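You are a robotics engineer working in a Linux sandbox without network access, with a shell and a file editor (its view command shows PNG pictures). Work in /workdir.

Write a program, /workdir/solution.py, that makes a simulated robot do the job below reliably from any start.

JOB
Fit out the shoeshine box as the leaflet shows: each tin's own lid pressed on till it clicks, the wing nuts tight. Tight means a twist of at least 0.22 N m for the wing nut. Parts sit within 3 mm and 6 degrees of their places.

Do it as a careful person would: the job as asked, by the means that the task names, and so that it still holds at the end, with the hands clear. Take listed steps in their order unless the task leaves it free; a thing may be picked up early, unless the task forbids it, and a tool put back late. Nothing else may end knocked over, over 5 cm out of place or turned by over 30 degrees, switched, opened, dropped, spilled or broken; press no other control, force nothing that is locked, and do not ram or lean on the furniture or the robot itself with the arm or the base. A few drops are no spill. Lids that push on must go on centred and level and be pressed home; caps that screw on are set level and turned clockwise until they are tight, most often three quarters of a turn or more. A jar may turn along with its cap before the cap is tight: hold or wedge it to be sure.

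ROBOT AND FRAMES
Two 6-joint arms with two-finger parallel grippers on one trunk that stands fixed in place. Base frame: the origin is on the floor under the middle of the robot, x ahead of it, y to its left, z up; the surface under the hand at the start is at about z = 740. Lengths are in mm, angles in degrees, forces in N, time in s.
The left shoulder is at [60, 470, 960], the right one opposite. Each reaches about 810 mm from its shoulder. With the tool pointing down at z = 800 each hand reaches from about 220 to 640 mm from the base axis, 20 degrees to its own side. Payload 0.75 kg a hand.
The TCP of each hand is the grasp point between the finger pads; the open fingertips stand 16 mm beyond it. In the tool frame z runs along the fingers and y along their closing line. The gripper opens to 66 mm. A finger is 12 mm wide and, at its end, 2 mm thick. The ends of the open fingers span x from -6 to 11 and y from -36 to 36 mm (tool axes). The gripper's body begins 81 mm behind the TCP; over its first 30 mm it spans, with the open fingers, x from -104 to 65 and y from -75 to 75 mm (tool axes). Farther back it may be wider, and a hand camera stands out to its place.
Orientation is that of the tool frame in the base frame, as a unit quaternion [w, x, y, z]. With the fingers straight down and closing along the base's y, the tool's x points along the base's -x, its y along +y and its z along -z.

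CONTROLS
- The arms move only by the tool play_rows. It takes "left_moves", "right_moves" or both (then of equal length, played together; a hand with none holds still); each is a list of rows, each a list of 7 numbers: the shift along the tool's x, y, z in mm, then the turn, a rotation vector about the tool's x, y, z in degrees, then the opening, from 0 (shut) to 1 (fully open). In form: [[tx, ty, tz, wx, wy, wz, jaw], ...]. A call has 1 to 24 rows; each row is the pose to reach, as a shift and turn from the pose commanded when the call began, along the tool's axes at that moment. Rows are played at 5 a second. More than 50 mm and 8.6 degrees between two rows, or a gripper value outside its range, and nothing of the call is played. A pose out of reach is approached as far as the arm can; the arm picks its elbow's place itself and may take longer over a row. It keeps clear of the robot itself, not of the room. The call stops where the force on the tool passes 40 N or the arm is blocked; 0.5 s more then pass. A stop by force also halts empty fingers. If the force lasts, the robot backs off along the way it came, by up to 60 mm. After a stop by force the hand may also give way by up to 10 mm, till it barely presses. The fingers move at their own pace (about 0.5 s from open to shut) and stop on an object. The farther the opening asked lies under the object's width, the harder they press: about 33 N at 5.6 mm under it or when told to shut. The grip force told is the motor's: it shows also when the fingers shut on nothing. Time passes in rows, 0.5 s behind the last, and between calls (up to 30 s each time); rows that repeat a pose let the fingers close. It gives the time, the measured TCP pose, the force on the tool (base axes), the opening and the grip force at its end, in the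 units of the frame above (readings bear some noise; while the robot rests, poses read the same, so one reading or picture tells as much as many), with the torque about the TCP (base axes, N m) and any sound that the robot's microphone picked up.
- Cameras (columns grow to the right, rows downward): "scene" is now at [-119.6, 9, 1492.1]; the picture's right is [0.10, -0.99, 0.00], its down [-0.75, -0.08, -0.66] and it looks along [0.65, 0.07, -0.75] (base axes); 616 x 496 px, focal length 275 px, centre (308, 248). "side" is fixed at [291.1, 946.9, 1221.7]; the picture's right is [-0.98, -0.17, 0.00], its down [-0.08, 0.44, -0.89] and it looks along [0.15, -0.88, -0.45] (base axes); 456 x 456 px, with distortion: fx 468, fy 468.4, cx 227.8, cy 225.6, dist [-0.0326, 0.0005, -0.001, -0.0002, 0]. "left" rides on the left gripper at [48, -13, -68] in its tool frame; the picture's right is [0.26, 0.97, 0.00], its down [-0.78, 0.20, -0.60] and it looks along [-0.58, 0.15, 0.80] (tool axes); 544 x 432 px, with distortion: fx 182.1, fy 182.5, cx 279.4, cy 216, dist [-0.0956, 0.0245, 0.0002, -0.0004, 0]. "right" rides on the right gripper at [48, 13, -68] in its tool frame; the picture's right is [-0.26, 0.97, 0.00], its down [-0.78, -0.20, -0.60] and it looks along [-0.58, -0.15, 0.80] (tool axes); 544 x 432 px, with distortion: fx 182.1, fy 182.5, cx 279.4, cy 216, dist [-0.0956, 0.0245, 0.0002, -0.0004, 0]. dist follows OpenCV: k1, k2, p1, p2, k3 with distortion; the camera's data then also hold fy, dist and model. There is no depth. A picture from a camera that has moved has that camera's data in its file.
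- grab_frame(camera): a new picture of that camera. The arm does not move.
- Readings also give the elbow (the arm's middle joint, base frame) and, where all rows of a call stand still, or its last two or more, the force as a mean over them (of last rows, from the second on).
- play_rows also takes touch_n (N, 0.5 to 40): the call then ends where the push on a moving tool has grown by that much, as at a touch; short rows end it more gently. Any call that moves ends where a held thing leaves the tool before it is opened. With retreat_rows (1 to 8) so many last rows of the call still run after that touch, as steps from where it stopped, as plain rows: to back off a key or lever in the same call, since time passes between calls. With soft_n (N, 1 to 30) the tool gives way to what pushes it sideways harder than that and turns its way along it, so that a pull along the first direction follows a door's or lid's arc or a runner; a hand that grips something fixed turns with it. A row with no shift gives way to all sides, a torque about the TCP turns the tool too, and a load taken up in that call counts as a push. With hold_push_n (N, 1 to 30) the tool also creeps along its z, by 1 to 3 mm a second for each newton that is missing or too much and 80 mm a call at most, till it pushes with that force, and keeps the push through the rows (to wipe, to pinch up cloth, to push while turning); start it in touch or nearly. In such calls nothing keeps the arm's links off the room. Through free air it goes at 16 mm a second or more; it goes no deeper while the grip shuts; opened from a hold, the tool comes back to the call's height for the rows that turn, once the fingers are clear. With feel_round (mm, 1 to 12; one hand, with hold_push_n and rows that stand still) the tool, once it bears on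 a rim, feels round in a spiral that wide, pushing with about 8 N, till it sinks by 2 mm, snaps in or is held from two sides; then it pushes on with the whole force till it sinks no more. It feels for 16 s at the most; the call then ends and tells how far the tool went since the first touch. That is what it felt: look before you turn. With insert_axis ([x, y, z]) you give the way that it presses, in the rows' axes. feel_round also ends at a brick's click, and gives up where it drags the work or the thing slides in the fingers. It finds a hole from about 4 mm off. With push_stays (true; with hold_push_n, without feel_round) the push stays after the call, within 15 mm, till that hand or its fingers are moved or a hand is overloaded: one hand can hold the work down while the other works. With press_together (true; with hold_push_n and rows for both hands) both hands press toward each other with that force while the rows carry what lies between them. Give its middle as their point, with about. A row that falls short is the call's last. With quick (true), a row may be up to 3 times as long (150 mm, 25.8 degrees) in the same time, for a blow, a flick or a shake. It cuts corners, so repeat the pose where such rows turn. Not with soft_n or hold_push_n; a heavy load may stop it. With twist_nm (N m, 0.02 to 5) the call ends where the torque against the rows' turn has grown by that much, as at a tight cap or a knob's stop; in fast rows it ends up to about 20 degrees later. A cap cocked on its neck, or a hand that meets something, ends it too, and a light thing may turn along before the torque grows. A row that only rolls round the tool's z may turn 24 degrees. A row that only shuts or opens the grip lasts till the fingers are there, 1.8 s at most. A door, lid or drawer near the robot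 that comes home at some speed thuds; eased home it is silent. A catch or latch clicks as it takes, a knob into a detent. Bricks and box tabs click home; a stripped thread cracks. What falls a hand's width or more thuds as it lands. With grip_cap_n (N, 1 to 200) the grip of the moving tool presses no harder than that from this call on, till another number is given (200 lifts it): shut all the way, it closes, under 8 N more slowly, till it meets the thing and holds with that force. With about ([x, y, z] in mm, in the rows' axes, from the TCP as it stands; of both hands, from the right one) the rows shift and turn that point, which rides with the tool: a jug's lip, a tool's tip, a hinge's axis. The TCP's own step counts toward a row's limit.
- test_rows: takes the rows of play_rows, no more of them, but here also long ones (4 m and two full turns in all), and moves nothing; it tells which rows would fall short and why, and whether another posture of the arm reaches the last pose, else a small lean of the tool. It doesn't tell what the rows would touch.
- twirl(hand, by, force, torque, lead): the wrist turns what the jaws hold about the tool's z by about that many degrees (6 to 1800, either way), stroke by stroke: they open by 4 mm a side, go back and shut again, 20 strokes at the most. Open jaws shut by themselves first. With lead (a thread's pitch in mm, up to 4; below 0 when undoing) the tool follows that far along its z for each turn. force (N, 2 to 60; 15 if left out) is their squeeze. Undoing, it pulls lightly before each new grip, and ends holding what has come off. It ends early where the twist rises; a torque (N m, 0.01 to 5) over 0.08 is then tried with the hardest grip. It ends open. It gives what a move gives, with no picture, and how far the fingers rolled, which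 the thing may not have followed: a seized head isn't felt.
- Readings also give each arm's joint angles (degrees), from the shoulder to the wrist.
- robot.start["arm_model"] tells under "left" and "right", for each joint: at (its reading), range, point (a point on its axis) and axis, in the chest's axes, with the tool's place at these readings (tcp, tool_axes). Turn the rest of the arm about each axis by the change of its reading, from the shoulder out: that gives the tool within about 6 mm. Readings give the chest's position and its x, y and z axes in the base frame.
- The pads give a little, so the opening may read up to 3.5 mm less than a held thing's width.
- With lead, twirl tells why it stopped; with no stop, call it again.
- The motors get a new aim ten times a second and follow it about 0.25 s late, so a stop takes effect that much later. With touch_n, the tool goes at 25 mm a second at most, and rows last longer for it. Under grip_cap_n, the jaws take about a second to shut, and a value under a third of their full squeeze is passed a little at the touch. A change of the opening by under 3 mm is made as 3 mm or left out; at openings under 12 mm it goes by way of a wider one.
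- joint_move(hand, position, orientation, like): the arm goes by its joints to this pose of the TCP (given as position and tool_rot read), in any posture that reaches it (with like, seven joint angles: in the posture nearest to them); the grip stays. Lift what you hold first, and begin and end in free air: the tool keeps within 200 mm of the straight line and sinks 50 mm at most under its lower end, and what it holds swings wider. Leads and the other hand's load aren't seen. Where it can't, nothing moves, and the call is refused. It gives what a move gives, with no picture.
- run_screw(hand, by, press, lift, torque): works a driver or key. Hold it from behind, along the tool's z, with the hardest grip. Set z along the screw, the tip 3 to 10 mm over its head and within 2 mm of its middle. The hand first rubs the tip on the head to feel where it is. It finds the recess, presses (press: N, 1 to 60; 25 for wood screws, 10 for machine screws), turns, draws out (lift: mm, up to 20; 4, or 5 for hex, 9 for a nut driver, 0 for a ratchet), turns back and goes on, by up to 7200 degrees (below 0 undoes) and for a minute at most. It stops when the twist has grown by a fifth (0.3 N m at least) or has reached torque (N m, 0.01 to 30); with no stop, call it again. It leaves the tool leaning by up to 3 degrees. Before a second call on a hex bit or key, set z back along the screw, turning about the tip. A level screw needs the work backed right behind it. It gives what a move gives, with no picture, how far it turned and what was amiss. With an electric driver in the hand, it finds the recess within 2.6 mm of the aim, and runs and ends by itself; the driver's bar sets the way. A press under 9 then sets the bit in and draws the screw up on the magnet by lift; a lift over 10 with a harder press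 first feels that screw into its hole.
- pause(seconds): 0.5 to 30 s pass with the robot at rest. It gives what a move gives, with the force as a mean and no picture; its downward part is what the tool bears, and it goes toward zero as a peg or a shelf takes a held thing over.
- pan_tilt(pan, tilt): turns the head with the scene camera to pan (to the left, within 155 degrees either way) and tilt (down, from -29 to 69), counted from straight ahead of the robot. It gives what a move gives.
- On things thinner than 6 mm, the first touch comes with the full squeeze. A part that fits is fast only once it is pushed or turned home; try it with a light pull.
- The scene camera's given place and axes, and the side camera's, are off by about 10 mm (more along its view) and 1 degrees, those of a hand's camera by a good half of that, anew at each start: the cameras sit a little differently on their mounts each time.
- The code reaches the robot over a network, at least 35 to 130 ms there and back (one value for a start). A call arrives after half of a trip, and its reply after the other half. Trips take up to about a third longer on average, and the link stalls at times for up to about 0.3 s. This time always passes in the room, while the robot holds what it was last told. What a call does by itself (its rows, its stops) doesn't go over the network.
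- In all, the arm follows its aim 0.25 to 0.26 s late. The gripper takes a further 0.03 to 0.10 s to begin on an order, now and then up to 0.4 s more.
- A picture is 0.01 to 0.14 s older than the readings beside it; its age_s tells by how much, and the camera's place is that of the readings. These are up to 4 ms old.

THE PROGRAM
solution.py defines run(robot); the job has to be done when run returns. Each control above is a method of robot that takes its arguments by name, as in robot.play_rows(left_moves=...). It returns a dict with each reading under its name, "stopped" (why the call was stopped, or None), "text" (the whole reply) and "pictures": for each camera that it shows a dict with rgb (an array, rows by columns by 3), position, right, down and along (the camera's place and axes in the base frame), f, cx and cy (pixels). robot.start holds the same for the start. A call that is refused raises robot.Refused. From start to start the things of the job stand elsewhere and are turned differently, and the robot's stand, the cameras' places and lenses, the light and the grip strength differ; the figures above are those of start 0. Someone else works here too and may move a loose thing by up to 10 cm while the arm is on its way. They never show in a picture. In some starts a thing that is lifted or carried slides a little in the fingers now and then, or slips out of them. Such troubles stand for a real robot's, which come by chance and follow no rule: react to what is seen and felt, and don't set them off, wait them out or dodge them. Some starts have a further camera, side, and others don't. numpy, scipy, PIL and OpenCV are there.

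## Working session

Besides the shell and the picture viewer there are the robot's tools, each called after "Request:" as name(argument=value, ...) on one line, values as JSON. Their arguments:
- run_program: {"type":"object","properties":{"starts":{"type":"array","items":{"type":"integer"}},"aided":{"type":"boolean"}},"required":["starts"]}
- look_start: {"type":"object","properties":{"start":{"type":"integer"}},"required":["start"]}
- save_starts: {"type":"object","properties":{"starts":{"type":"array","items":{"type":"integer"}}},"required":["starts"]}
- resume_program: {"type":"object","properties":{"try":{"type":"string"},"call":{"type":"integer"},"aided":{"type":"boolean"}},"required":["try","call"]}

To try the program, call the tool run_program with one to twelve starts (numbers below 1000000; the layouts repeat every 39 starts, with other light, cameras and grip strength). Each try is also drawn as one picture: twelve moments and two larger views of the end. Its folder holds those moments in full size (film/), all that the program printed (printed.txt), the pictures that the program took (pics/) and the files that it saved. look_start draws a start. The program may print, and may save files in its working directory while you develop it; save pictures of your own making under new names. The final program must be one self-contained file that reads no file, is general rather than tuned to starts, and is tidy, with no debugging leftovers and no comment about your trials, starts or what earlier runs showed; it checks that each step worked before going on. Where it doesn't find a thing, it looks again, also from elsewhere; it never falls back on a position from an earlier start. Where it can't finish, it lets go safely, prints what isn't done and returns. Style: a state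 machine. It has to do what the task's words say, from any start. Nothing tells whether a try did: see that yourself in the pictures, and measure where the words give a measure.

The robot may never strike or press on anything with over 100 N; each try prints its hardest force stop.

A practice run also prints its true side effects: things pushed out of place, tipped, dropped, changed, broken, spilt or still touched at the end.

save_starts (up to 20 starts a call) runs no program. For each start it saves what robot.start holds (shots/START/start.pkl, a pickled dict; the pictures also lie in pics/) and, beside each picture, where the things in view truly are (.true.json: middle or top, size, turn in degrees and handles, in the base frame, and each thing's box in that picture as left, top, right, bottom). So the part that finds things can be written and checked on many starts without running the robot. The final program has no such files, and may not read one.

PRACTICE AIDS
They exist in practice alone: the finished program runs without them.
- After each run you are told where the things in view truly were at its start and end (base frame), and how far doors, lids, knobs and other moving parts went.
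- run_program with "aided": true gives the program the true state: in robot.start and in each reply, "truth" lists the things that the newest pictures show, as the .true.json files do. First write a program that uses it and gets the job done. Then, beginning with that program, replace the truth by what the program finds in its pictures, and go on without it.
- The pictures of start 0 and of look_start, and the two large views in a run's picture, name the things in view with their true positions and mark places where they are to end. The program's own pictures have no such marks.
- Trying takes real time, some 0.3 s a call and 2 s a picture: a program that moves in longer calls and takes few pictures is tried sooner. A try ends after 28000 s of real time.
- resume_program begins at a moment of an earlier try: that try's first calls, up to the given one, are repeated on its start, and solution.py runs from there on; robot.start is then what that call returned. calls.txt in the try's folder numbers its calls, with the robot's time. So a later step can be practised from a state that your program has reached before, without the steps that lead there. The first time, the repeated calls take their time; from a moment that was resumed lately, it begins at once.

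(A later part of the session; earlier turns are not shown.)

Request:
run_program(starts=[2010,2011,2012,2013,2014,2015,2016,2017,2018,2019,2020,2021], aided=false)

```text
start 2010: the program ran to its end; ended at 1529 s after 988 calls; force stops 0; side effects: none; picture: runs/071_start2010/film.png
truly, at the start (base frame, mm): shoeshine box middle [591.0, 45.0, 815.0], turned -87.0 degrees; long divider middle [505.0, -170.0, 764.0], turned 0.0 degrees; short divider middle [505.0, -212.0, 764.0], turned 0.0 degrees; short divider middle [505.0, -254.0, 764.0], turned 0.0 degrees; small black polish tin middle [395.0, 521.0, 751.0], turned -158.0 degrees; small brown polish tin middle [493.0, 430.0, 751.0], turned 104.0 degrees; small neutral polish tin middle [432.0, 290.0, 751.0], turned 34.0 degrees; blue-capped bottle middle [723.0, 354.0, 784.0], turned 1.0 degrees; red-capped bottle middle [652.0, 281.0, 784.0], turned 163.0 degrees; round dauber middle [313.0, -236.0, 782.0], turned -55.0 degrees; round dauber middle [407.0, 2.0, 782.0], turned -74.0 degrees; footrest bar middle [346.0, 37.0, 748.0], turned -91.0 degrees; rubber-topped foot pad middle [399.0, -441.0, 756.0], turned -137.0 degrees; black tin lid middle [674.0, 443.0, 745.0], turned 0.0 degrees; brown tin lid middle [339.0, 288.0, 745.0], turned -59.0 degrees; neutral tin lid middle [375.0, 424.0, 745.0], turned 126.0 degrees
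truly, at the end (base frame, mm): shoeshine box middle [435.0, 66.0, 815.0], turned -80.0 degrees; long divider middle [436.0, 66.0, 770.0], turned 100.0 degrees; short divider middle [428.0, 113.0, 770.0], turned 10.0 degrees; short divider middle [444.0, 20.0, 770.0], turned 10.0 degrees; small black polish tin middle [381.0, 154.0, 756.0], turned 66.0 degrees; small brown polish tin middle [396.0, 58.0, 756.0], turned 149.0 degrees; small neutral polish tin middle [412.0, -35.0, 756.0], turned 144.0 degrees; blue-capped bottle middle [458.0, 167.0, 789.0], turned 22.0 degrees; red-capped bottle middle [489.0, -20.0, 789.0], turned 112.0 degrees; round dauber middle [478.0, 52.0, 787.0], turned -105.0 degrees; round dauber middle [471.0, 94.0, 787.0], turned 75.0 degrees; footrest bar middle [435.0, 67.0, 870.0], turned -80.0 degrees; rubber-topped foot pad middle [435.0, 67.0, 878.0], turned 100.0 degrees; black tin lid middle [381.0, 154.0, 764.0], turned 34.0 degrees; brown tin lid middle [396.0, 58.0, 764.0], turned -95.0 degrees; neutral tin lid middle [412.0, -35.0, 764.0], turned 16.0 degrees
[988] the box is fitted out
[988] calls 989 real 1777 cpu 122

start 2011: the program ran to its end; ended at 1557 s after 994 calls; force stops 0; side effects: none; picture: runs/071_start2011/film.png
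truly, at the start (base frame, mm): shoeshine box middle [514.0, 28.0, 815.0], turned -88.0 degrees; long divider middle [449.0, -181.0, 764.0], turned -6.0 degrees; short divider middle [444.0, -222.0, 764.0], turned -6.0 degrees; short divider middle [440.0, -264.0, 764.0], turned -6.0 degrees; small black polish tin middle [595.0, 507.0, 751.0], turned -173.0 degrees; small brown polish tin middle [403.0, 467.0, 751.0], turned 130.0 degrees; small neutral polish tin middle [478.0, 252.0, 751.0], turned -4.0 degrees; blue-capped bottle middle [660.0, 142.0, 784.0], turned -139.0 degrees; red-capped bottle middle [597.0, 377.0, 784.0], turned 70.0 degrees; round dauber middle [388.0, -453.0, 782.0], turned -157.0 degrees; round dauber middle [287.0, -266.0, 782.0], turned 116.0 degrees; footrest bar middle [306.0, 102.0, 748.0], turned -89.0 degrees; rubber-topped foot pad middle [668.0, -329.0, 753.0], turned 81.0 degrees; black tin lid middle [296.0, 477.0, 745.0], turned 31.0 degrees; brown tin lid middle [456.0, 361.0, 745.0], turned -93.0 degrees; neutral tin lid middle [287.0, 360.0, 745.0], turned 96.0 degrees
truly, at the end (base frame, mm): shoeshine box middle [425.0, 67.0, 815.0], turned -78.0 degrees; long divider middle [425.0, 67.0, 770.0], turned 102.0 degrees; short divider middle [415.0, 113.0, 770.0], turned 12.0 degrees; short divider middle [435.0, 21.0, 770.0], turned -168.0 degrees; small black polish tin middle [366.0, 152.0, 756.0], turned -34.0 degrees; small brown polish tin middle [387.0, 58.0, 756.0], turned 12.0 degrees; small neutral polish tin middle [405.0, -34.0, 756.0], turned -122.0 degrees; blue-capped bottle middle [443.0, 167.0, 789.0], turned -97.0 degrees; red-capped bottle middle [484.0, -19.0, 789.0], turned -1.0 degrees; round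 dauber middle [467.0, 54.0, 787.0], turned -165.0 degrees; round dauber middle [459.0, 96.0, 787.0], turned 68.0 degrees; footrest bar middle [425.0, 67.0, 870.0], turned -78.0 degrees; rubber-topped foot pad middle [424.0, 67.0, 878.0], turned 102.0 degrees; black tin lid middle [366.0, 152.0, 764.0], turned 164.0 degrees; brown tin lid middle [387.0, 58.0, 764.0], turned -115.0 degrees; neutral tin lid middle [405.0, -34.0, 764.0], turned -163.0 degrees
[527] CHECK: the dauber does not sit right
[994] the box is fitted out
[994] calls 995 real 1778 cpu 120

start 2012: the program ran to its end; ended at 1428 s after 968 calls; force stops 1, the hardest at 41 N; side effects: none; picture: runs/071_start2012/film.png
truly, at the start (base frame, mm): shoeshine box middle [578.0, 71.0, 815.0], turned 77.0 degrees; long divider middle [472.0, -189.0, 764.0], turned -7.0 degrees; short divider middle [467.0, -230.0, 764.0], turned -7.0 degrees; short divider middle [462.0, -272.0, 764.0], turned -7.0 degrees; small black polish tin middle [578.0, 410.0, 751.0], turned 11.0 degrees; small brown polish tin middle [448.0, 483.0, 751.0], turned -29.0 degrees; small neutral polish tin middle [302.0, 374.0, 751.0], turned -16.0 degrees; blue-capped bottle middle [403.0, 383.0, 784.0], turned 76.0 degrees; red-capped bottle middle [472.0, 391.0, 784.0], turned 79.0 degrees; round dauber middle [595.0, -134.0, 782.0], turned -146.0 degrees; round dauber middle [650.0, -208.0, 782.0], turned 152.0 degrees; footrest bar middle [311.0, 25.0, 748.0], turned -97.0 degrees; rubber-topped foot pad middle [404.0, -391.0, 760.0], turned -5.0 degrees; black tin lid middle [564.0, 303.0, 745.0], turned -155.0 degrees; brown tin lid middle [451.0, 581.0, 745.0], turned 124.0 degrees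; neutral tin lid middle [320.0, 255.0, 745.0], turned 105.0 degrees
truly, at the end (base frame, mm): shoeshine box middle [430.0, 50.0, 815.0], turned 103.0 degrees; long divider middle [430.0, 50.0, 770.0], turned 103.0 degrees; short divider middle [419.0, 96.0, 770.0], turned 13.0 degrees; short divider middle [441.0, 4.0, 770.0], turned -167.0 degrees; small black polish tin middle [488.0, -32.0, 756.0], turned -56.0 degrees; small brown polish tin middle [469.0, 61.0, 756.0], turned -85.0 degrees; small neutral polish tin middle [446.0, 151.0, 756.0], turned -61.0 degrees; blue-capped bottle middle [412.0, -50.0, 789.0], turned -36.0 degrees; red-capped bottle middle [370.0, 134.0, 789.0], turned -103.0 degrees; round dauber middle [397.0, 21.0, 787.0], turned -163.0 degrees; round dauber middle [387.0, 62.0, 787.0], turned -155.0 degrees; footrest bar middle [429.0, 51.0, 870.0], turned 103.0 degrees; rubber-topped foot pad middle [429.0, 50.0, 878.0], turned -77.0 degrees; black tin lid middle [488.0, -32.0, 764.0], turned -102.0 degrees; brown tin lid middle [469.0, 61.0, 764.0], turned 22.0 degrees; neutral tin lid middle [446.0, 151.0, 764.0], turned 37.0 degrees
[968] the box is fitted out
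[968] calls 969 real 1713 cpu 116

start 2013: the program ran to its end; ended at 1490 s after 969 calls; force stops 0; side effects: none; picture: runs/071_start2013/film.png
truly, at the start (base frame, mm): shoeshine box middle [569.0, -9.0, 815.0], turned 74.0 degrees; long divider middle [531.0, -226.0, 764.0], turned 1.0 degrees; short divider middle [533.0, -268.0, 764.0], turned 1.0 degrees; short divider middle [534.0, -310.0, 764.0], turned 1.0 degrees; small black polish tin middle [456.0, 335.0, 751.0], turned -35.0 degrees; small brown polish tin middle [569.0, 424.0, 751.0], turned 48.0 degrees; small neutral polish tin middle [340.0, 218.0, 751.0], turned -162.0 degrees; blue-capped bottle middle [522.0, 252.0, 784.0], turned -60.0 degrees; red-capped bottle middle [570.0, 336.0, 784.0], turned -103.0 degrees; round dauber middle [695.0, -313.0, 782.0], turned -115.0 degrees; round dauber middle [564.0, -481.0, 782.0], turned -54.0 degrees; footrest bar middle [377.0, -17.0, 748.0], turned -88.0 degrees; rubber-topped foot pad middle [490.0, -386.0, 760.0], turned -1.0 degrees; black tin lid middle [331.0, 358.0, 745.0], turned 126.0 degrees; brown tin lid middle [405.0, 548.0, 745.0], turned 75.0 degrees; neutral tin lid middle [693.0, 286.0, 745.0], turned -173.0 degrees
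truly, at the end (base frame, mm): shoeshine box middle [423.0, 15.0, 815.0], turned 94.0 degrees; long divider middle [424.0, 16.0, 770.0], turned 94.0 degrees; short divider middle [420.0, 62.0, 770.0], turned 4.0 degrees; short divider middle [427.0, -31.0, 770.0], turned -176.0 degrees; small black polish tin middle [469.0, -78.0, 756.0], turned -96.0 degrees; small brown polish tin middle [462.0, 18.0, 756.0], turned 23.0 degrees; small neutral polish tin middle [455.0, 112.0, 756.0], turned -141.0 degrees; blue-capped bottle middle [392.0, -84.0, 789.0], turned -130.0 degrees; red-capped bottle middle [376.0, 108.0, 789.0], turned 77.0 degrees; round dauber middle [386.0, -9.0, 787.0], turned -37.0 degrees; round dauber middle [383.0, 33.0, 787.0], turned 7.0 degrees; footrest bar middle [423.0, 16.0, 870.0], turned -85.0 degrees; rubber-topped foot pad middle [423.0, 16.0, 878.0], turned -85.0 degrees; black tin lid middle [469.0, -78.0, 764.0], turned 41.0 degrees; brown tin lid middle [462.0, 18.0, 764.0], turned 135.0 degrees; neutral tin lid middle [455.0, 112.0, 764.0], turned -100.0 degrees
[969] the box is fitted out
[969] calls 970 real 1769 cpu 144

start 2014: the program ran to its end; ended at 1443 s after 964 calls; force stops 0; side effects: none; picture: runs/071_start2014/film.png
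truly, at the start (base frame, mm): shoeshine box middle [562.0, -10.0, 815.0], turned 108.0 degrees; long divider middle [505.0, -220.0, 764.0], turned 0.0 degrees; short divider middle [505.0, -262.0, 764.0], turned 0.0 degrees; short divider middle [505.0, -304.0, 764.0], turned 0.0 degrees; small black polish tin middle [570.0, 380.0, 751.0], turned -69.0 degrees; small brown polish tin middle [472.0, 343.0, 751.0], turned -139.0 degrees; small neutral polish tin middle [440.0, 228.0, 751.0], turned -110.0 degrees; blue-capped bottle middle [544.0, 208.0, 784.0], turned 63.0 degrees; red-capped bottle middle [687.0, 356.0, 784.0], turned -90.0 degrees; round dauber middle [549.0, -495.0, 782.0], turned -120.0 degrees; round dauber middle [688.0, -298.0, 782.0], turned 128.0 degrees; footrest bar middle [324.0, -17.0, 748.0], turned -88.0 degrees; rubber-topped foot pad middle [448.0, -382.0, 760.0], turned 0.0 degrees; black tin lid middle [402.0, 495.0, 745.0], turned 122.0 degrees; brown tin lid middle [330.0, 212.0, 745.0], turned 168.0 degrees; neutral tin lid middle [355.0, 353.0, 745.0], turned -67.0 degrees
truly, at the end (base frame, mm): shoeshine box middle [429.0, 9.0, 815.0], turned 94.0 degrees; long divider middle [429.0, 9.0, 770.0], turned -86.0 degrees; short divider middle [425.0, 55.0, 770.0], turned 4.0 degrees; short divider middle [432.0, -38.0, 770.0], turned -176.0 degrees; small black polish tin middle [474.0, -84.0, 756.0], turned -133.0 degrees; small brown polish tin middle [467.0, 11.0, 756.0], turned 176.0 degrees; small neutral polish tin middle [459.0, 105.0, 756.0], turned -147.0 degrees; blue-capped bottle middle [397.0, -90.0, 789.0], turned -3.0 degrees; red-capped bottle middle [383.0, 100.0, 789.0], turned -96.0 degrees; round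 dauber middle [388.0, 26.0, 787.0], turned -66.0 degrees; round dauber middle [392.0, -15.0, 787.0], turned -152.0 degrees; footrest bar middle [429.0, 9.0, 870.0], turned 94.0 degrees; rubber-topped foot pad middle [429.0, 8.0, 878.0], turned -86.0 degrees; black tin lid middle [474.0, -84.0, 764.0], turned 13.0 degrees; brown tin lid middle [467.0, 11.0, 764.0], turned -36.0 degrees; neutral tin lid middle [459.0, 105.0, 764.0], turned -111.0 degrees
[964] the box is fitted out
[964] calls 965 real 1734 cpu 142

start 2015: the program ran to its end; ended at 1498 s after 952 calls; force stops 0; side effects: none; picture: runs/071_start2015/film.png
truly, at the start (base frame, mm): shoeshine box middle [505.0, -20.0, 815.0], turned -90.0 degrees; long divider middle [488.0, -216.0, 764.0], turned -3.0 degrees; short divider middle [486.0, -258.0, 764.0], turned -3.0 degrees; short divider middle [484.0, -300.0, 764.0], turned -3.0 degrees; small black polish tin middle [362.0, 327.0, 751.0], turned 13.0 degrees; small brown polish tin middle [686.0, 282.0, 751.0], turned -127.0 degrees; small neutral polish tin middle [645.0, 200.0, 751.0], turned -90.0 degrees; blue-capped bottle middle [463.0, 307.0, 784.0], turned -1.0 degrees; red-capped bottle middle [576.0, 256.0, 784.0], turned -14.0 degrees; round dauber middle [687.0, -416.0, 782.0], turned -133.0 degrees; round dauber middle [317.0, -430.0, 782.0], turned -131.0 degrees; footrest bar middle [365.0, 5.0, 748.0], turned -87.0 degrees; rubber-topped foot pad middle [458.0, -391.0, 760.0], turned 4.0 degrees; black tin lid middle [474.0, 221.0, 745.0], turned 53.0 degrees; brown tin lid middle [368.0, 221.0, 745.0], turned -93.0 degrees; neutral tin lid middle [655.0, 422.0, 745.0], turned -89.0 degrees
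truly, at the end (base frame, mm): shoeshine box middle [427.0, 29.0, 815.0], turned -82.0 degrees; long divider middle [427.0, 29.0, 770.0], turned 98.0 degrees; short divider middle [420.0, 75.0, 770.0], turned 8.0 degrees; short divider middle [434.0, -17.0, 770.0], turned 8.0 degrees; small black polish tin middle [374.0, 118.0, 756.0], turned -149.0 degrees; small brown polish tin middle [389.0, 24.0, 756.0], turned -98.0 degrees; small neutral polish tin middle [402.0, -72.0, 756.0], turned -121.0 degrees; blue-capped bottle middle [453.0, 128.0, 789.0], turned -82.0 degrees; red-capped bottle middle [478.0, -60.0, 789.0], turned -91.0 degrees; round dauber middle [468.0, 13.0, 787.0], turned -85.0 degrees; round dauber middle [463.0, 55.0, 787.0], turned -147.0 degrees; footrest bar middle [426.0, 29.0, 870.0], turned 98.0 degrees; rubber-topped foot pad middle [426.0, 29.0, 878.0], turned -82.0 degrees; black tin lid middle [374.0, 118.0, 764.0], turned -143.0 degrees; brown tin lid middle [389.0, 24.0, 764.0], turned 130.0 degrees; neutral tin lid middle [402.0, -72.0, 764.0], turned -136.0 degrees
[952] the box is fitted out
[952] calls 953 real 1747 cpu 128

start 2016: the program ran to its end; ended at 1577 s after 959 calls; force stops 0; side effects: none; picture: runs/071_start2016/film.png
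truly, at the start (base frame, mm): shoeshine box middle [528.0, -30.0, 815.0], turned -90.0 degrees; long divider middle [447.0, -236.0, 764.0], turned 1.0 degrees; short divider middle [448.0, -278.0, 764.0], turned 1.0 degrees; short divider middle [449.0, -320.0, 764.0], turned 1.0 degrees; small black polish tin middle [561.0, 366.0, 751.0], turned 80.0 degrees; small brown polish tin middle [326.0, 201.0, 751.0], turned 129.0 degrees; small neutral polish tin middle [464.0, 190.0, 751.0], turned 76.0 degrees; blue-capped bottle middle [435.0, 343.0, 784.0], turned -93.0 degrees; red-capped bottle middle [542.0, 245.0, 784.0], turned 96.0 degrees; round dauber middle [288.0, -504.0, 782.0], turned -177.0 degrees; round dauber middle [719.0, -249.0, 782.0], turned 121.0 degrees; footrest bar middle [319.0, -23.0, 748.0], turned -94.0 degrees; rubber-topped foot pad middle [653.0, -396.0, 753.0], turned 80.0 degrees; black tin lid middle [398.0, 429.0, 745.0], turned -129.0 degrees; brown tin lid middle [609.0, 181.0, 745.0], turned 84.0 degrees; neutral tin lid middle [302.0, 348.0, 745.0], turned 159.0 degrees
truly, at the end (base frame, mm): shoeshine box middle [483.0, -3.0, 815.0], turned -86.0 degrees; long divider middle [483.0, -4.0, 770.0], turned 94.0 degrees; short divider middle [479.0, 44.0, 770.0], turned -176.0 degrees; short divider middle [487.0, -50.0, 770.0], turned -176.0 degrees; small black polish tin middle [435.0, 90.0, 756.0], turned -128.0 degrees; small brown polish tin middle [444.0, -7.0, 756.0], turned 78.0 degrees; small neutral polish tin middle [450.0, -101.0, 756.0], turned 34.0 degrees; blue-capped bottle middle [514.0, 94.0, 789.0], turned 6.0 degrees; red-capped bottle middle [528.0, -96.0, 789.0], turned 170.0 degrees; round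 dauber middle [523.0, -22.0, 787.0], turned -180.0 degrees; round dauber middle [520.0, 20.0, 787.0], turned 160.0 degrees; footrest bar middle [483.0, -4.0, 870.0], turned -86.0 degrees; rubber-topped foot pad middle [482.0, -5.0, 878.0], turned 94.0 degrees; black tin lid middle [435.0, 90.0, 764.0], turned -163.0 degrees; brown tin lid middle [444.0, -7.0, 764.0], turned 58.0 degrees; neutral tin lid middle [450.0, -101.0, 764.0], turned 103.0 degrees
[959] the box is fitted out
[959] calls 960 real 1892 cpu 226

start 2017: the program ran to its end; ended at 1529 s after 1022 calls; force stops 1, the hardest at 40 N; side effects: none; picture: runs/071_start2017/film.png
truly, at the start (base frame, mm): shoeshine box middle [510.0, 42.0, 815.0], turned -125.0 degrees; long divider middle [455.0, -170.0, 764.0], turned 0.0 degrees; short divider middle [455.0, -212.0, 764.0], turned 0.0 degrees; short divider middle [455.0, -254.0, 764.0], turned 0.0 degrees; small black polish tin middle [486.0, 389.0, 751.0], turned -42.0 degrees; small brown polish tin middle [564.0, 505.0, 751.0], turned 77.0 degrees; small neutral polish tin middle [536.0, 289.0, 751.0], turned -38.0 degrees; blue-capped bottle middle [451.0, 259.0, 784.0], turned -123.0 degrees; red-capped bottle middle [617.0, 266.0, 784.0], turned -29.0 degrees; round dauber middle [683.0, -278.0, 782.0], turned -176.0 degrees; round dauber middle [397.0, -430.0, 782.0], turned 94.0 degrees; footrest bar middle [292.0, 54.0, 748.0], turned -93.0 degrees; rubber-topped foot pad middle [395.0, -350.0, 760.0], turned 0.0 degrees; black tin lid middle [400.0, 498.0, 745.0], turned 15.0 degrees; brown tin lid middle [359.0, 342.0, 745.0], turned 166.0 degrees; neutral tin lid middle [319.0, 422.0, 745.0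], turned -179.0 degrees
truly, at the end (base frame, mm): shoeshine box middle [429.0, 33.0, 815.0], turned -103.0 degrees; long divider middle [429.0, 33.0, 770.0], turned 77.0 degrees; short divider middle [439.0, 79.0, 770.0], turned 167.0 degrees; short divider middle [419.0, -14.0, 770.0], turned 167.0 degrees; small black polish tin middle [411.0, 134.0, 756.0], turned 158.0 degrees; small brown polish tin middle [391.0, 43.0, 756.0], turned -80.0 degrees; small neutral polish tin middle [372.0, -51.0, 756.0], turned 175.0 degrees; blue-capped bottle middle [488.0, 116.0, 789.0], turned 134.0 degrees; red-capped bottle middle [446.0, -68.0, 789.0], turned -92.0 degrees; round dauber middle [464.0, 51.0, 787.0], turned -179.0 degrees; round dauber middle [456.0, 7.0, 787.0], turned 69.0 degrees; footrest bar middle [429.0, 33.0, 870.0], turned 77.0 degrees; rubber-topped foot pad middle [428.0, 33.0, 878.0], turned -103.0 degrees; black tin lid middle [411.0, 134.0, 764.0], turned -41.0 degrees; brown tin lid middle [391.0, 43.0, 764.0], turned 141.0 degrees; neutral tin lid middle [372.0, -51.0, 764.0], turned 46.0 degrees
[316] PICK: a move was cut short: stopped in row 3 (left hand): the force on the tool passed its limit at 40 N (the readings are from after the stop); the commanded pose is now the measured one
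[831] PICK: a move was cut short: stopped in row 5 (right hand): the held thing left the tool; the commanded pose is now the measured one
[885] SCREW: the right hand bears on something
[1022] the box is fitted out
[1022] calls 1023 real 1818 cpu 118

start 2018: the program ran to its end; ended at 1406 s after 914 calls; force stops 0; side effects: none; picture: runs/071_start2018/film.png
truly, at the start (base frame, mm): shoeshine box middle [447.0, 59.0, 815.0], turned -88.0 degrees; long divider middle [455.0, -170.0, 764.0], turned 0.0 degrees; short divider middle [455.0, -212.0, 764.0], turned 0.0 degrees; short divider middle [455.0, -254.0, 764.0], turned 0.0 degrees; small black polish tin middle [419.0, 386.0, 751.0], turned -76.0 degrees; small brown polish tin middle [510.0, 397.0, 751.0], turned -14.0 degrees; small neutral polish tin middle [436.0, 295.0, 751.0], turned -165.0 degrees; blue-capped bottle middle [669.0, 321.0, 784.0], turned -118.0 degrees; red-capped bottle middle [586.0, 341.0, 784.0], turned -6.0 degrees; round dauber middle [676.0, -261.0, 782.0], turned 114.0 degrees; round dauber middle [586.0, 8.0, 782.0], turned -12.0 degrees; footrest bar middle [293.0, 31.0, 748.0], turned -84.0 degrees; rubber-topped foot pad middle [371.0, -445.0, 753.0], turned 11.0 degrees; black tin lid middle [618.0, 443.0, 745.0], turned -43.0 degrees; brown tin lid middle [614.0, 149.0, 745.0], turned -53.0 degrees; neutral tin lid middle [310.0, 425.0, 745.0], turned -59.0 degrees
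truly, at the end (base frame, mm): shoeshine box middle [455.0, 60.0, 815.0], turned -91.0 degrees; long divider middle [455.0, 60.0, 770.0], turned 89.0 degrees; short divider middle [456.0, 106.0, 770.0], turned -1.0 degrees; short divider middle [454.0, 12.0, 770.0], turned 179.0 degrees; small black polish tin middle [418.0, 155.0, 756.0], turned 130.0 degrees; small brown polish tin middle [416.0, 60.0, 756.0], turned 20.0 degrees; small neutral polish tin middle [414.0, -35.0, 756.0], turned -66.0 degrees; blue-capped bottle middle [494.0, 154.0, 789.0], turned -104.0 degrees; red-capped bottle middle [492.0, -36.0, 789.0], turned -83.0 degrees; round dauber middle [494.0, 38.0, 787.0], turned 158.0 degrees; round dauber middle [494.0, 80.0, 787.0], turned 33.0 degrees; footrest bar middle [455.0, 59.0, 870.0], turned 89.0 degrees; rubber-topped foot pad middle [455.0, 60.0, 878.0], turned -91.0 degrees; black tin lid middle [418.0, 155.0, 764.0], turned -34.0 degrees; brown tin lid middle [416.0, 60.0, 764.0], turned -22.0 degrees; neutral tin lid middle [414.0, -35.0, 764.0], turned -175.0 degrees
[914] the box is fitted out
[914] calls 915 real 1631 cpu 116

start 2019: the program ran to its end; ended at 1990 s after 1051 calls; force stops 0; side effects: none; picture: runs/071_start2019/film.png
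truly, at the start (base frame, mm): shoeshine box middle [499.0, -32.0, 815.0], turned -89.0 degrees; long divider middle [508.0, -257.0, 764.0], turned 7.0 degrees; short divider middle [514.0, -298.0, 764.0], turned 7.0 degrees; short divider middle [519.0, -340.0, 764.0], turned 7.0 degrees; small black polish tin middle [626.0, 255.0, 751.0], turned 176.0 degrees; small brown polish tin middle [593.0, 383.0, 751.0], turned 59.0 degrees; small neutral polish tin middle [521.0, 209.0, 751.0], turned -11.0 degrees; blue-capped bottle middle [363.0, 356.0, 784.0], turned -156.0 degrees; red-capped bottle middle [469.0, 510.0, 784.0], turned -19.0 degrees; round dauber middle [602.0, -446.0, 782.0], turned -77.0 degrees; round dauber middle [379.0, -536.0, 782.0], turned -93.0 degrees; footrest bar middle [341.0, -49.0, 748.0], turned -95.0 degrees; rubber-topped foot pad middle [345.0, -437.0, 760.0], turned 1.0 degrees; black tin lid middle [310.0, 459.0, 745.0], turned -58.0 degrees; brown tin lid middle [394.0, 181.0, 745.0], turned 177.0 degrees; neutral tin lid middle [461.0, 334.0, 745.0], turned 17.0 degrees
truly, at the end (base frame, mm): shoeshine box middle [506.0, -25.0, 815.0], turned -86.0 degrees; long divider middle [506.0, -25.0, 770.0], turned 94.0 degrees; short divider middle [503.0, 22.0, 770.0], turned 4.0 degrees; short divider middle [509.0, -72.0, 770.0], turned -176.0 degrees; small black polish tin middle [461.0, 67.0, 756.0], turned -103.0 degrees; small brown polish tin middle [468.0, -28.0, 756.0], turned 0.0 degrees; small neutral polish tin middle [472.0, -123.0, 756.0], turned -165.0 degrees; blue-capped bottle middle [538.0, 72.0, 789.0], turned 34.0 degrees; red-capped bottle middle [550.0, -118.0, 789.0], turned -10.0 degrees; round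 dauber middle [546.0, -44.0, 787.0], turned -103.0 degrees; footrest bar middle [506.0, -25.0, 870.0], turned -86.0 degrees; rubber-topped foot pad middle [345.0, -437.0, 760.0], turned 1.0 degrees; black tin lid middle [461.0, 67.0, 764.0], turned 156.0 degrees; brown tin lid middle [468.0, -28.0, 764.0], turned 100.0 degrees; neutral tin lid middle [472.0, -123.0, 764.0], turned -169.0 degrees; wing nut middle [492.0, 79.0, 885.0], turned 6.0 degrees
[373] APPROACH: the black lid is not where it was
[771] INSERT: the box is not where it was
[965] SLIDE: no fingertip gets beside the wing nut
[984] TRACE: the wing nut is not to be seen
[1013] SEARCH: a part is missing
[1027] SLIDE: no fingertip gets beside the wing nut
[1037] SLIDE: no fingertip gets beside the wing nut
[1050] SLIDE: no fingertip gets beside the wing nut
[1051] not done: nut, pad
[1051] calls 1052 real 2249 cpu 458

start 2020: the program ran to its end; ended at 1624 s after 996 calls; force stops 1, the hardest at 40 N; side effects: none; picture: runs/071_start2020/film.png
truly, at the start (base frame, mm): shoeshine box middle [559.0, 46.0, 815.0], turned -109.0 degrees; long divider middle [450.0, -179.0, 764.0], turned -1.0 degrees; short divider middle [450.0, -221.0, 764.0], turned -1.0 degrees; short divider middle [449.0, -263.0, 764.0], turned -1.0 degrees; small black polish tin middle [476.0, 394.0, 751.0], turned -94.0 degrees; small brown polish tin middle [509.0, 545.0, 751.0], turned 69.0 degrees; small neutral polish tin middle [614.0, 336.0, 751.0], turned -116.0 degrees; blue-capped bottle middle [294.0, 588.0, 784.0], turned -129.0 degrees; red-capped bottle middle [523.0, 291.0, 784.0], turned 9.0 degrees; round dauber middle [622.0, -273.0, 782.0], turned 17.0 degrees; round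 dauber middle [693.0, -176.0, 782.0], turned -135.0 degrees; footrest bar middle [305.0, 126.0, 748.0], turned -85.0 degrees; rubber-topped foot pad middle [263.0, -310.0, 753.0], turned 94.0 degrees; black tin lid middle [306.0, 344.0, 745.0], turned -179.0 degrees; brown tin lid middle [402.0, 284.0, 745.0], turned 1.0 degrees; neutral tin lid middle [600.0, 453.0, 745.0], turned 136.0 degrees
truly, at the end (base frame, mm): shoeshine box middle [427.0, 48.0, 815.0], turned -84.0 degrees; long divider middle [426.0, 48.0, 770.0], turned -84.0 degrees; short divider middle [422.0, 96.0, 770.0], turned 6.0 degrees; short divider middle [432.0, 2.0, 770.0], turned -174.0 degrees; small black polish tin middle [378.0, 139.0, 756.0], turned 129.0 degrees; small brown polish tin middle [389.0, 44.0, 756.0], turned 111.0 degrees; small neutral polish tin middle [399.0, -50.0, 756.0], turned 156.0 degrees; blue-capped bottle middle [455.0, 147.0, 789.0], turned 148.0 degrees; red-capped bottle middle [476.0, -42.0, 789.0], turned -80.0 degrees; round dauber middle [468.0, 32.0, 787.0], turned 63.0 degrees; round dauber middle [464.0, 74.0, 787.0], turned -91.0 degrees; footrest bar middle [428.0, 48.0, 870.0], turned 96.0 degrees; rubber-topped foot pad middle [427.0, 48.0, 878.0], turned -84.0 degrees; black tin lid middle [378.0, 139.0, 764.0], turned -16.0 degrees; brown tin lid middle [389.0, 44.0, 764.0], turned -76.0 degrees; neutral tin lid middle [399.0, -50.0, 764.0], turned 64.0 degrees
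[996] the box is fitted out
[996] calls 997 real 1893 cpu 170

start 2021: the program ran to its end; ended at 1649 s after 1039 calls; force stops 0; side effects: none; picture: runs/071_start2021/film.png
truly, at the start (base frame, mm): shoeshine box middle [561.0, 23.0, 815.0], turned -91.0 degrees; long divider middle [462.0, -227.0, 764.0], turned 3.0 degrees; short divider middle [464.0, -268.0, 764.0], turned 3.0 degrees; short divider middle [467.0, -310.0, 764.0], turned 3.0 degrees; small black polish tin middle [500.0, 408.0, 751.0], turned 123.0 degrees; small brown polish tin middle [511.0, 513.0, 751.0], turned -175.0 degrees; small neutral polish tin middle [642.0, 236.0, 751.0], turned 24.0 degrees; blue-capped bottle middle [531.0, 278.0, 784.0], turned 157.0 degrees; red-capped bottle middle [419.0, 170.0, 784.0], turned 88.0 degrees; round dauber middle [686.0, -94.0, 782.0], turned -58.0 degrees; round dauber middle [768.0, -228.0, 782.0], turned 137.0 degrees; footrest bar middle [355.0, 0.0, 748.0], turned -90.0 degrees; rubber-topped foot pad middle [598.0, -480.0, 752.0], turned -9.0 degrees; black tin lid middle [388.0, 525.0, 745.0], turned -23.0 degrees; brown tin lid middle [384.0, 374.0, 745.0], turned 152.0 degrees; neutral tin lid middle [633.0, 343.0, 745.0], turned 165.0 degrees
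truly, at the end (base frame, mm): shoeshine box middle [429.0, 21.0, 815.0], turned -85.0 degrees; long divider middle [429.0, 21.0, 770.0], turned 95.0 degrees; short divider middle [425.0, 68.0, 770.0], turned -175.0 degrees; short divider middle [433.0, -26.0, 770.0], turned 5.0 degrees; small black polish tin middle [382.0, 111.0, 756.0], turned -18.0 degrees; small brown polish tin middle [390.0, 16.0, 756.0], turned 155.0 degrees; small neutral polish tin middle [398.0, -78.0, 756.0], turned 40.0 degrees; blue-capped bottle middle [459.0, 120.0, 789.0], turned 87.0 degrees; red-capped bottle middle [476.0, -70.0, 789.0], turned 3.0 degrees; round dauber middle [466.0, 46.0, 787.0], turned -67.0 degrees; round dauber middle [470.0, 3.0, 787.0], turned 105.0 degrees; footrest bar middle [429.0, 21.0, 870.0], turned 95.0 degrees; rubber-topped foot pad middle [429.0, 22.0, 878.0], turned 95.0 degrees; black tin lid middle [382.0, 111.0, 764.0], turned -56.0 degrees; brown tin lid middle [390.0, 16.0, 764.0], turned -103.0 degrees; neutral tin lid middle [398.0, -78.0, 764.0], turned 180.0 degrees
[516] INSERT: a move was cut short: stopped in row 4 (left hand): the held thing left the tool; the commanded pose is now the measured one
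[1039] the box is fitted out
[1039] calls 1040 real 1913 cpu 171
```

```bash
cd /workdir; awk -F'[][]' '{split($2,a,"-"); if (a[1]>=735 || $0 ~ /^>>>/) print}' runs/071_start2019/trace.txt | grep -v " look " | cut -c1-210; echo; grep "^==" runs/071_start2019/trace.txt | head -12 | cut -c1-200
```

```text
>>> APPROACH: the black lid is not where it was
== [738-741] t1208 cpu0 LOOK_OVER -> PLAN 
== [741-741] t1208 cpu0 PLAN -> APPROACH wing nut at (276.2 2.7 740.0) -> box left cost 0.9 lean 0 drop 4
== [741-745] t1217 cpu0 APPROACH -> PICK 
== [745-753] t1224 cpu0 PICK -> INSERT 
[766]    !! play_rows None ['the left tool went since the first touch: [-7.8, 3.6, 0.5]']
>>> INSERT: the box is not where it was
== [753-771] t1260 cpu2 INSERT -> RECOVER 
== [771-775] t1267 cpu0 RECOVER -> LOOK_OVER 
== [775-779] t1279 cpu0 LOOK_OVER -> PLAN missing ['wing nut']
== [779-779] t1279 cpu0 PLAN -> TRACE 
[783]   locate wing nut 2 merit 0.88 (301.4 -484.3 747.3) tilt 98 yaw -129 (3, 3, 0.7, 2, 2, 5) cpu 2 true []
[787]   locate wing nut 3 merit 0.82 (465.9 67.0 768.5) tilt 19 yaw 167 (5, 5, 5, 10, 10, 10) cpu 6 true []
[790]   locate wing nut 4 merit 0.88 (456.9 66.9 766.8) tilt 27 yaw 174 (5, 5, 5, 10, 10, 10) cpu 10 true []
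[794]   locate wing nut 5 merit 0.96 (453.7 63.2 767.6) tilt 25 yaw 178 (5, 5, 5, 10, 10, 10) cpu 14 true []
== [779-794] t1334 cpu34 TRACE -> LOOK_OVER 
== [794-796] t1353 cpu0 LOOK_OVER -> PLAN 
== [796-796] t1353 cpu0 PLAN -> APPROACH wing nut at (349.8 -306.8 740.0) -> (290.0 0.0 740.0) right cost 0.1 lean 5 drop 0
== [796-799] t1358 cpu0 APPROACH -> PICK 
== [799-805] t1364 cpu0 PICK -> SET_DOWN 
== [805-814] t1375 cpu1 SET_DOWN -> LOOK_OVER (292.3 -1.8 740.0) 
== [814-817] t1382 cpu0 LOOK_OVER -> PLAN 
== [817-817] t1382 cpu0 PLAN -> APPROACH wing nut at (292.3 -1.8 740.0) -> box left cost 0.2 lean 0 drop 4
== [817-821] t1390 cpu0 APPROACH -> PICK 
== [821-827] t1397 cpu0 PICK -> INSERT 
[840]    !! play_rows stopped in row 2 (left hand): it sank and bears again, or is held from two sides; the commanded pose is now the measured one ['the left tool went since the first touch: [-0.2, 0.4, -5.5]',
== [827-849] t1432 cpu1 INSERT -> VERIFY 
== [849-849] t1432 cpu0 VERIFY -> SCREW (0.1 5.2 0.1) 
[949]    !! play_rows stopped in row 14 (left hand): the torque grew by the amount asked; the commanded pose is now the measured one ['stopped in row 14 (left hand): the torque grew by the amount asked; the com
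[959]   tighten idle -0.04 from 0.01 to -0.45 in -10 deg 0.41179924748123875
[960]    !! play_rows stopped in row 1 (left hand): the held thing left the tool; the commanded pose is now the measured one ['stopped in row 1 (left hand): the held thing left the tool; the commanded pose is n
== [849-963] t1594 cpu2 SCREW -> LOOK_OVER (494.6 126.2 877.6) 
== [963-965] t1600 cpu0 LOOK_OVER -> PLAN 
== [965-965] t1600 cpu0 PLAN -> SLIDE 
>>> SLIDE: no fingertip gets beside the wing nut
== [965-965] t1600 cpu34 SLIDE -> RECOVER 
== [965-965] t1600 cpu0 RECOVER -> LOOK_OVER 
== [965-966] t1600 cpu0 LOOK_OVER -> PLAN missing ['wing nut']
== [966-966] t1600 cpu0 PLAN -> TRACE 
[970]   locate wing nut 2 merit 0.91 (687.7 -203.2 747.3) tilt 98 yaw -123 (3, 3, 0.7, 2, 2, 5) cpu 2 true []
[974]   locate wing nut 3 merit 0.83 (540.9 -218.9 747.3) tilt 98 yaw 58 (3, 3, 0.7, 2, 2, 5) cpu 6 true []
[976]   locate wing nut 4 merit 0.88 (301.6 -484.0 747.3) tilt 98 yaw -127 (3, 3, 0.7, 2, 2, 5) cpu 9 true []
[978]   locate wing nut 5 merit 0.75 (477.5 63.8 772.8) tilt 4 yaw 177 (5, 5, 5, 10, 10, 10) cpu 14 true []
[982]   locate wing nut 6 merit 0.84 (483.8 72.7 763.7) tilt 91 yaw -38 (5, 5, 5, 10, 10, 10) cpu 16 true []
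[984]   locate wing nut 7 merit 0.84 (483.8 72.7 763.7) tilt 91 yaw -38 (5, 5, 5, 10, 10, 10) cpu 17 true []
>>> TRACE: the wing nut is not to be seen
== [966-984] t1720 cpu68 TRACE -> RECOVER 
== [984-984] t1720 cpu0 RECOVER -> LOOK_OVER 
[986]   refind [('wing nut', False)]
== [984-986] t1743 cpu1 LOOK_OVER -> PLAN missing ['wing nut']
== [986-986] t1743 cpu0 PLAN -> SEARCH 
[1013]   refind [('wing nut', False)]
[1013]   locate wing nut 13 merit 0.73 (648.8 -33.9 747.2) tilt 98 yaw -15 (3, 3, 0.7, 2, 2, 5) cpu 20 true []
>>> SEARCH: a part is missing
== [986-1013] t1782 cpu30 SEARCH -> RECOVER missing ['wing nut']
== [1013-1013] t1782 cpu0 RECOVER -> LOOK_OVER 
== [1013-1014] t1782 cpu0 LOOK_OVER -> PLAN missing ['wing nut']
== [1014-1014] t1782 cpu0 PLAN -> TRACE 
[1018]   locate wing nut 2 merit 0.92 (688.6 -205.7 747.3) tilt 98 yaw -124 (3, 3, 0.7, 2, 2, 5) cpu 2 true []
[1020]   locate wing nut 3 merit 1.03 (526.8 -115.8 784.5) tilt 4 yaw -163 (5, 5, 5, 10, 10, 10) cpu 8 true []
[1023]   locate wing nut 4 merit 0.96 (731.2 -136.9 760.0) tilt 97 yaw 66 (5, 5, 5, 10, 10, 10) cpu 11 true []
[1025]   locate wing nut 5 merit 0.94 (732.5 -137.9 758.8) tilt 94 yaw 60 (5, 5, 5, 10, 10, 10) cpu 13 true []
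== [1014-1025] t1853 cpu36 TRACE -> LOOK_OVER 
== [1025-1027] t1872 cpu0 LOOK_OVER -> PLAN 
== [1027-1027] t1872 cpu0 PLAN -> SLIDE 
>>> SLIDE: no fingertip gets beside the wing nut
== [1027-1027] t1872 cpu5 SLIDE -> RECOVER 
== [1027-1027] t1872 cpu0 RECOVER -> LOOK_OVER 
== [1027-1028] t1872 cpu0 LOOK_OVER -> PLAN missing ['wing nut']
== [1028-1028] t1872 cpu0 PLAN -> TRACE 
[1031]   locate wing nut 2 merit 0.83 (540.7 -219.5 747.3) tilt 98 yaw 56 (3, 3, 0.7, 2, 2, 5) cpu 3 true []
[1033]   locate wing nut 3 merit 1.04 (726.3 -210.9 754.4) tilt 105 yaw 47 (5, 5, 5, 10, 10, 10) cpu 9 true []
[1035]   locate wing nut 4 merit 0.99 (727.9 -209.5 753.2) tilt 102 yaw 53 (5, 5, 5, 10, 10, 10) cpu 11 true []
== [1028-1035] t1901 cpu23 TRACE -> LOOK_OVER 
== [1035-1037] t1917 cpu0 LOOK_OVER -> PLAN 
== [1037-1037] t1917 cpu0 PLAN -> SLIDE 
>>> SLIDE: no fingertip gets beside the wing nut
== [1037-1037] t1917 cpu7 SLIDE -> RECOVER 
== [1037-1037] t1917 cpu0 RECOVER -> LOOK_OVER 
== [1037-1038] t1917 cpu0 LOOK_OVER -> PLAN missing ['wing nut']
== [1038-1038] t1917 cpu0 PLAN -> TRACE 
[1041]   locate wing nut 2 merit 0.79 (541.0 -219.6 747.3) tilt 98 yaw 52 (3, 3, 0.7, 2, 2, 5) cpu 2 true []
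[1044]   locate wing nut 3 merit 1.17 (727.9 -225.2 751.2) tilt 93 yaw 72 (5, 5, 5, 10, 10, 10) cpu 6 true []
[1046]   locate wing nut 4 merit 1.10 (730.5 -209.4 752.0) tilt 92 yaw 65 (5, 5, 5, 10, 10, 10) cpu 11 true []
[1048]   locate wing nut 5 merit 1.07 (727.5 -206.8 754.2) tilt 99 yaw 54 (5, 5, 5, 10, 10, 10) cpu 14 true []
== [1038-1048] t1964 cpu34 TRACE -> LOOK_OVER 
== [1048-1050] t1983 cpu0 LOOK_OVER -> PLAN 
== [1050-1050] t1983 cpu0 PLAN -> SLIDE 
>>> SLIDE: no fingertip gets beside the wing nut
== [1050-1050] t1983 cpu6 SLIDE -> RECOVER 
== [1050-1050] t1983 cpu0 RECOVER -> LOOK_OVER 
== [1050-1051] t1983 cpu0 LOOK_OVER -> PLAN missing ['wing nut']
== [1051-1051] t1983 cpu0 PLAN -> FINISH 
>>> not done: nut, pad
== [1051-1051] t1983 cpu0 FINISH -> DONE 
>>> calls 1052 real 2249 cpu 458

== [0-29] t45 cpu44 SURVEY -> PLAN missing ['neutral lid']
== [29-29] t45 cpu0 PLAN -> SEARCH 
== [29-56] t118 cpu5 SEARCH -> PLAN missing ['neutral lid']
== [56-56] t118 cpu0 PLAN -> SEARCH 
== [56-83] t166 cpu4 SEARCH -> PLAN 
== [83-83] t166 cpu1 PLAN -> APPROACH brown lid at (394.4 183.3 740.0) -> (365.0 255.0 740.0) left cost 0.0 lean 0 drop 0
== [83-85] t174 cpu0 APPROACH -> PICK 
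== [85-93] t182 cpu0 PICK -> SET_DOWN 
== [93-102] t190 cpu0 SET_DOWN -> LOOK_OVER (364.9 254.3 740.0) 
== [102-104] t194 cpu0 LOOK_OVER -> PLAN 
== [104-104] t194 cpu3 PLAN -> MOVE_BOX (501.0 -29.6) -88 -> (500.0 -20.0) -85 pull 1
== [104-134] t230 cpu1 MOVE_BOX -> LOOK_OVER (499.7 -19.3) -84.5 
```

```bash
cd /workdir && awk -F'[][]' '{split($2,a,"-"); if (a[1]>=815 && a[1]<=1000) print}' runs/071_start2017/trace.txt | cut -c1-190
```

```text
[818]   tighten idle -0.05 from -0.03 to -0.48 in -18 deg 0.4060263055078521
[819]    !! play_rows stopped in row 1 (left hand): the held thing left the tool; the commanded pose is now the measured one ['stopped in row 1 (left hand): the held thing left the tool; the
[822]   look l box 0.80/223 nut 0.82/36 d (0.1 -0.1 -0.3 0.0 0.0 -6.3) seat (-0.1 1.0 0.6) tilt 0.2 w50.4
== [822-824] t1222 cpu0 LOOK_OVER -> PLAN 
== [824-824] t1222 cpu0 PLAN -> APPROACH wing nut at (265.4 -256.1 740.0) -> box right cost 0.5 lean 0 drop 4
[826]   look r nut 0.86/50 d (-0.2 0.1 -0.0 0.0 0.0 -0.1)  w30.0
== [824-826] t1226 cpu0 APPROACH -> PICK 
[828]   look r nut 0.83/55 d (-0.1 -0.1 0.0 -0.0 0.0 0.1)  w30.0
[831]    !! play_rows stopped in row 5 (right hand): the held thing left the tool; the commanded pose is now the measured one ['stopped in row 5 (right hand): the held thing left the tool; t
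== [826-831] t1232 cpu0 PICK -> RECOVER 
== [831-831] t1232 cpu0 RECOVER -> LOOK_OVER 
== [831-833] t1235 cpu0 LOOK_OVER -> PLAN missing ['wing nut']
== [833-833] t1235 cpu0 PLAN -> TRACE 
[836]   look r box - bar - d (0.0 0.0 0.0 0.0 0.0 0.0)  w65.8
[836]   locate wing nut 2 merit 1.46 (262.2 -258.5 749.7) tilt 0 yaw 143 (3, 3, 0.02, 0.02, 0.02, 15) cpu 3 true []
== [833-836] t1240 cpu3 TRACE -> LOOK_OVER 
== [836-838] t1248 cpu0 LOOK_OVER -> PLAN 
== [838-838] t1248 cpu0 PLAN -> APPROACH wing nut at (262.2 -258.3 740.0) -> box right cost 3.2 lean 0 drop 4
[841]   look r nut 0.82/48 d (0.1 0.0 -0.0 -0.0 0.0 -0.1)  w30.8
== [838-841] t1252 cpu0 APPROACH -> PICK 
[843]   look r nut 0.85/54 d (0.0 -0.1 0.0 0.0 0.0 -0.1)  w30.8
[847]   look r nut 0.86/54 d (0.3 -1.1 1.2 2.5 -0.3 0.5)  w16.5
== [841-847] t1259 cpu0 PICK -> INSERT 
[850]   look r box 0.73/187 bar 0.93/126 nut 0.76/58 d (-0.6 -0.3 0.5 1.7 0.3 0.4) seat (-0.5 0.7 45.0) tilt 1.9 w16.5
[852]   look r box 0.71/185 bar 0.92/97 nut 0.84/57 d (-0.0 -0.1 -0.2 0.8 0.7 0.4) seat (0.3 0.9 25.0) tilt 1.2 w16.5
[854]   look r box 0.75/169 bar 0.93/94 nut 0.83/57 d (0.1 0.0 -0.2 0.4 0.0 0.1) seat (-1.4 -0.6 16.5) tilt 0.4 w16.5
[861]    !! play_rows None ['the right tool went since the first touch: [-5.0, -2.3, -0.2]']
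[862]   look r box 0.77/169W bar 0.85/89 nut 0.81/59W d (-0.6 0.5 0.2 0.1 1.5 3.5) seat (-0.1 0.6 7.6) tilt 1.6 w16.2
[870]   look r box 0.85/135 bar 0.90/30 nut 0.68/54 d (0.0 -0.2 0.4 0.1 0.0 -2.2) seat (0.1 -0.1 5.3) tilt 0.1 w30.5
== [847-870] t1311 cpu2 INSERT -> VERIFY 
== [870-870] t1311 cpu0 VERIFY -> SCREW (0.2 5.3 0.1) 
[873]   look r box 0.87/227 bar 0.84/99 nut 0.58/53 d (-0.0 -0.0 0.2 -0.1 0.1 -0.1) seat (0.1 -0.2 5.5) tilt 0.1 w50.4
[882]   look r box 0.72/231W bar 0.85/95 nut 0.65/47 d (-0.0 0.1 -0.0 -0.0 0.1 8.7) seat (0.2 -0.3 5.0) tilt 0.1 w49.6
== [870-885] t1338 cpu1 SCREW -> RECOVER (0.4 5.0 0.1) 
== [885-887] t1341 cpu0 RECOVER -> LOOK_OVER 
== [887-889] t1346 cpu0 LOOK_OVER -> PLAN 
== [889-889] t1346 cpu0 PLAN -> VERIFY 
== [889-889] t1346 cpu0 VERIFY -> SCREW (0.3 5.0 0.1) 
[892]   look r box 0.86/214 bar 0.87/100 nut 0.57/54 d (-0.0 0.0 -0.0 0.0 -0.0 -0.1) seat (0.2 -0.3 5.0) tilt 0.0 w50.1
[903]   look r box 0.86/197 bar 0.88/92 nut 0.57/66 d (0.1 0.0 0.0 0.0 -0.1 15.5) seat (0.2 -0.2 4.5) tilt 0.1 w50.4
[911]   look r box 0.88/176 bar 0.86/62 nut 0.85/58 d (0.1 0.2 0.1 0.1 -0.0 -11.4) seat (0.4 -0.4 4.1) tilt 0.1 w49.8
[919]   look r box 0.84/176 bar 0.88/91 nut 0.87/60 d (0.0 0.1 0.0 -0.0 0.1 -20.7) seat (0.3 -0.3 3.6) tilt 0.1 w49.8
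[930]   look r box 0.84/209 bar 0.88/95 nut 0.85/58 d (-0.1 -0.1 -0.1 -0.0 -0.0 -20.5) seat (0.2 -0.2 3.1) tilt 0.0 w49.8
[939]   look r box 0.87/174 bar 0.90/96 nut 0.83/61 d (0.1 0.0 -0.1 0.0 -0.0 -20.4) seat (0.3 -0.1 2.5) tilt 0.0 w49.8
[947]   look r box 0.88/169 bar 0.91/97 nut 0.80/64 d (-0.0 0.0 -0.1 -0.1 0.1 -16.4) seat (0.3 -0.1 1.9) tilt 0.1 w49.8
[954]   look r box 0.86/191 bar 0.88/95 nut 0.84/62 d (-0.0 -0.0 0.0 -0.0 0.1 -15.4) seat (0.3 -0.1 1.5) tilt 0.1 w49.8
[965]   look r box 0.88/194 bar 0.90/96 nut 0.84/55 d (-0.0 0.0 -0.0 0.0 0.0 -12.9) seat (0.4 -0.1 1.0) tilt 0.1 w49.8
[973]   look r box 0.86/202 bar 0.90/94 nut 0.82/50 d (0.0 -0.1 -0.0 -0.0 -0.0 -16.2) seat (0.4 -0.1 0.5) tilt 0.1 w49.8
[980]    !! play_rows stopped in row 14 (right hand): the torque grew by the amount asked; the commanded pose is now the measured one ['stopped in row 14 (right hand): the torque grew by the
[988]   tighten idle -0.02 from 0.01 to -0.43 in 8 deg 0.40111535432567236
[989]    !! play_rows stopped in row 1 (right hand): the held thing left the tool; the commanded pose is now the measured one ['stopped in row 1 (right hand): the held thing left the tool; t
[992]   look r box 0.84/139 nut 0.85/39 d (0.0 -0.1 -0.0 -0.0 -0.0 -5.7) seat (0.4 -0.2 0.1) tilt 0.1 w49.8
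== [889-992] t1490 cpu2 SCREW -> LOOK_OVER (399.6 -115.3 877.8) 
== [992-994] t1495 cpu0 LOOK_OVER -> PLAN 
== [994-994] t1495 cpu0 PLAN -> APPROACH foot pad at (398.1 -354.1 747.7) -> box right cost 3.5 lean 25 drop 0
[996]   look r pad 0.88/58 d (-0.0 0.1 -0.3 -0.9 -0.1 -0.1)  w65.8
== [994-996] t1499 cpu0 APPROACH -> PICK 
[998]   look r pad 0.87/58 d (-0.0 0.1 -0.2 0.2 -0.1 0.0)  w65.8
== [996-1002] t1504 cpu0 PICK -> INSERT 
```

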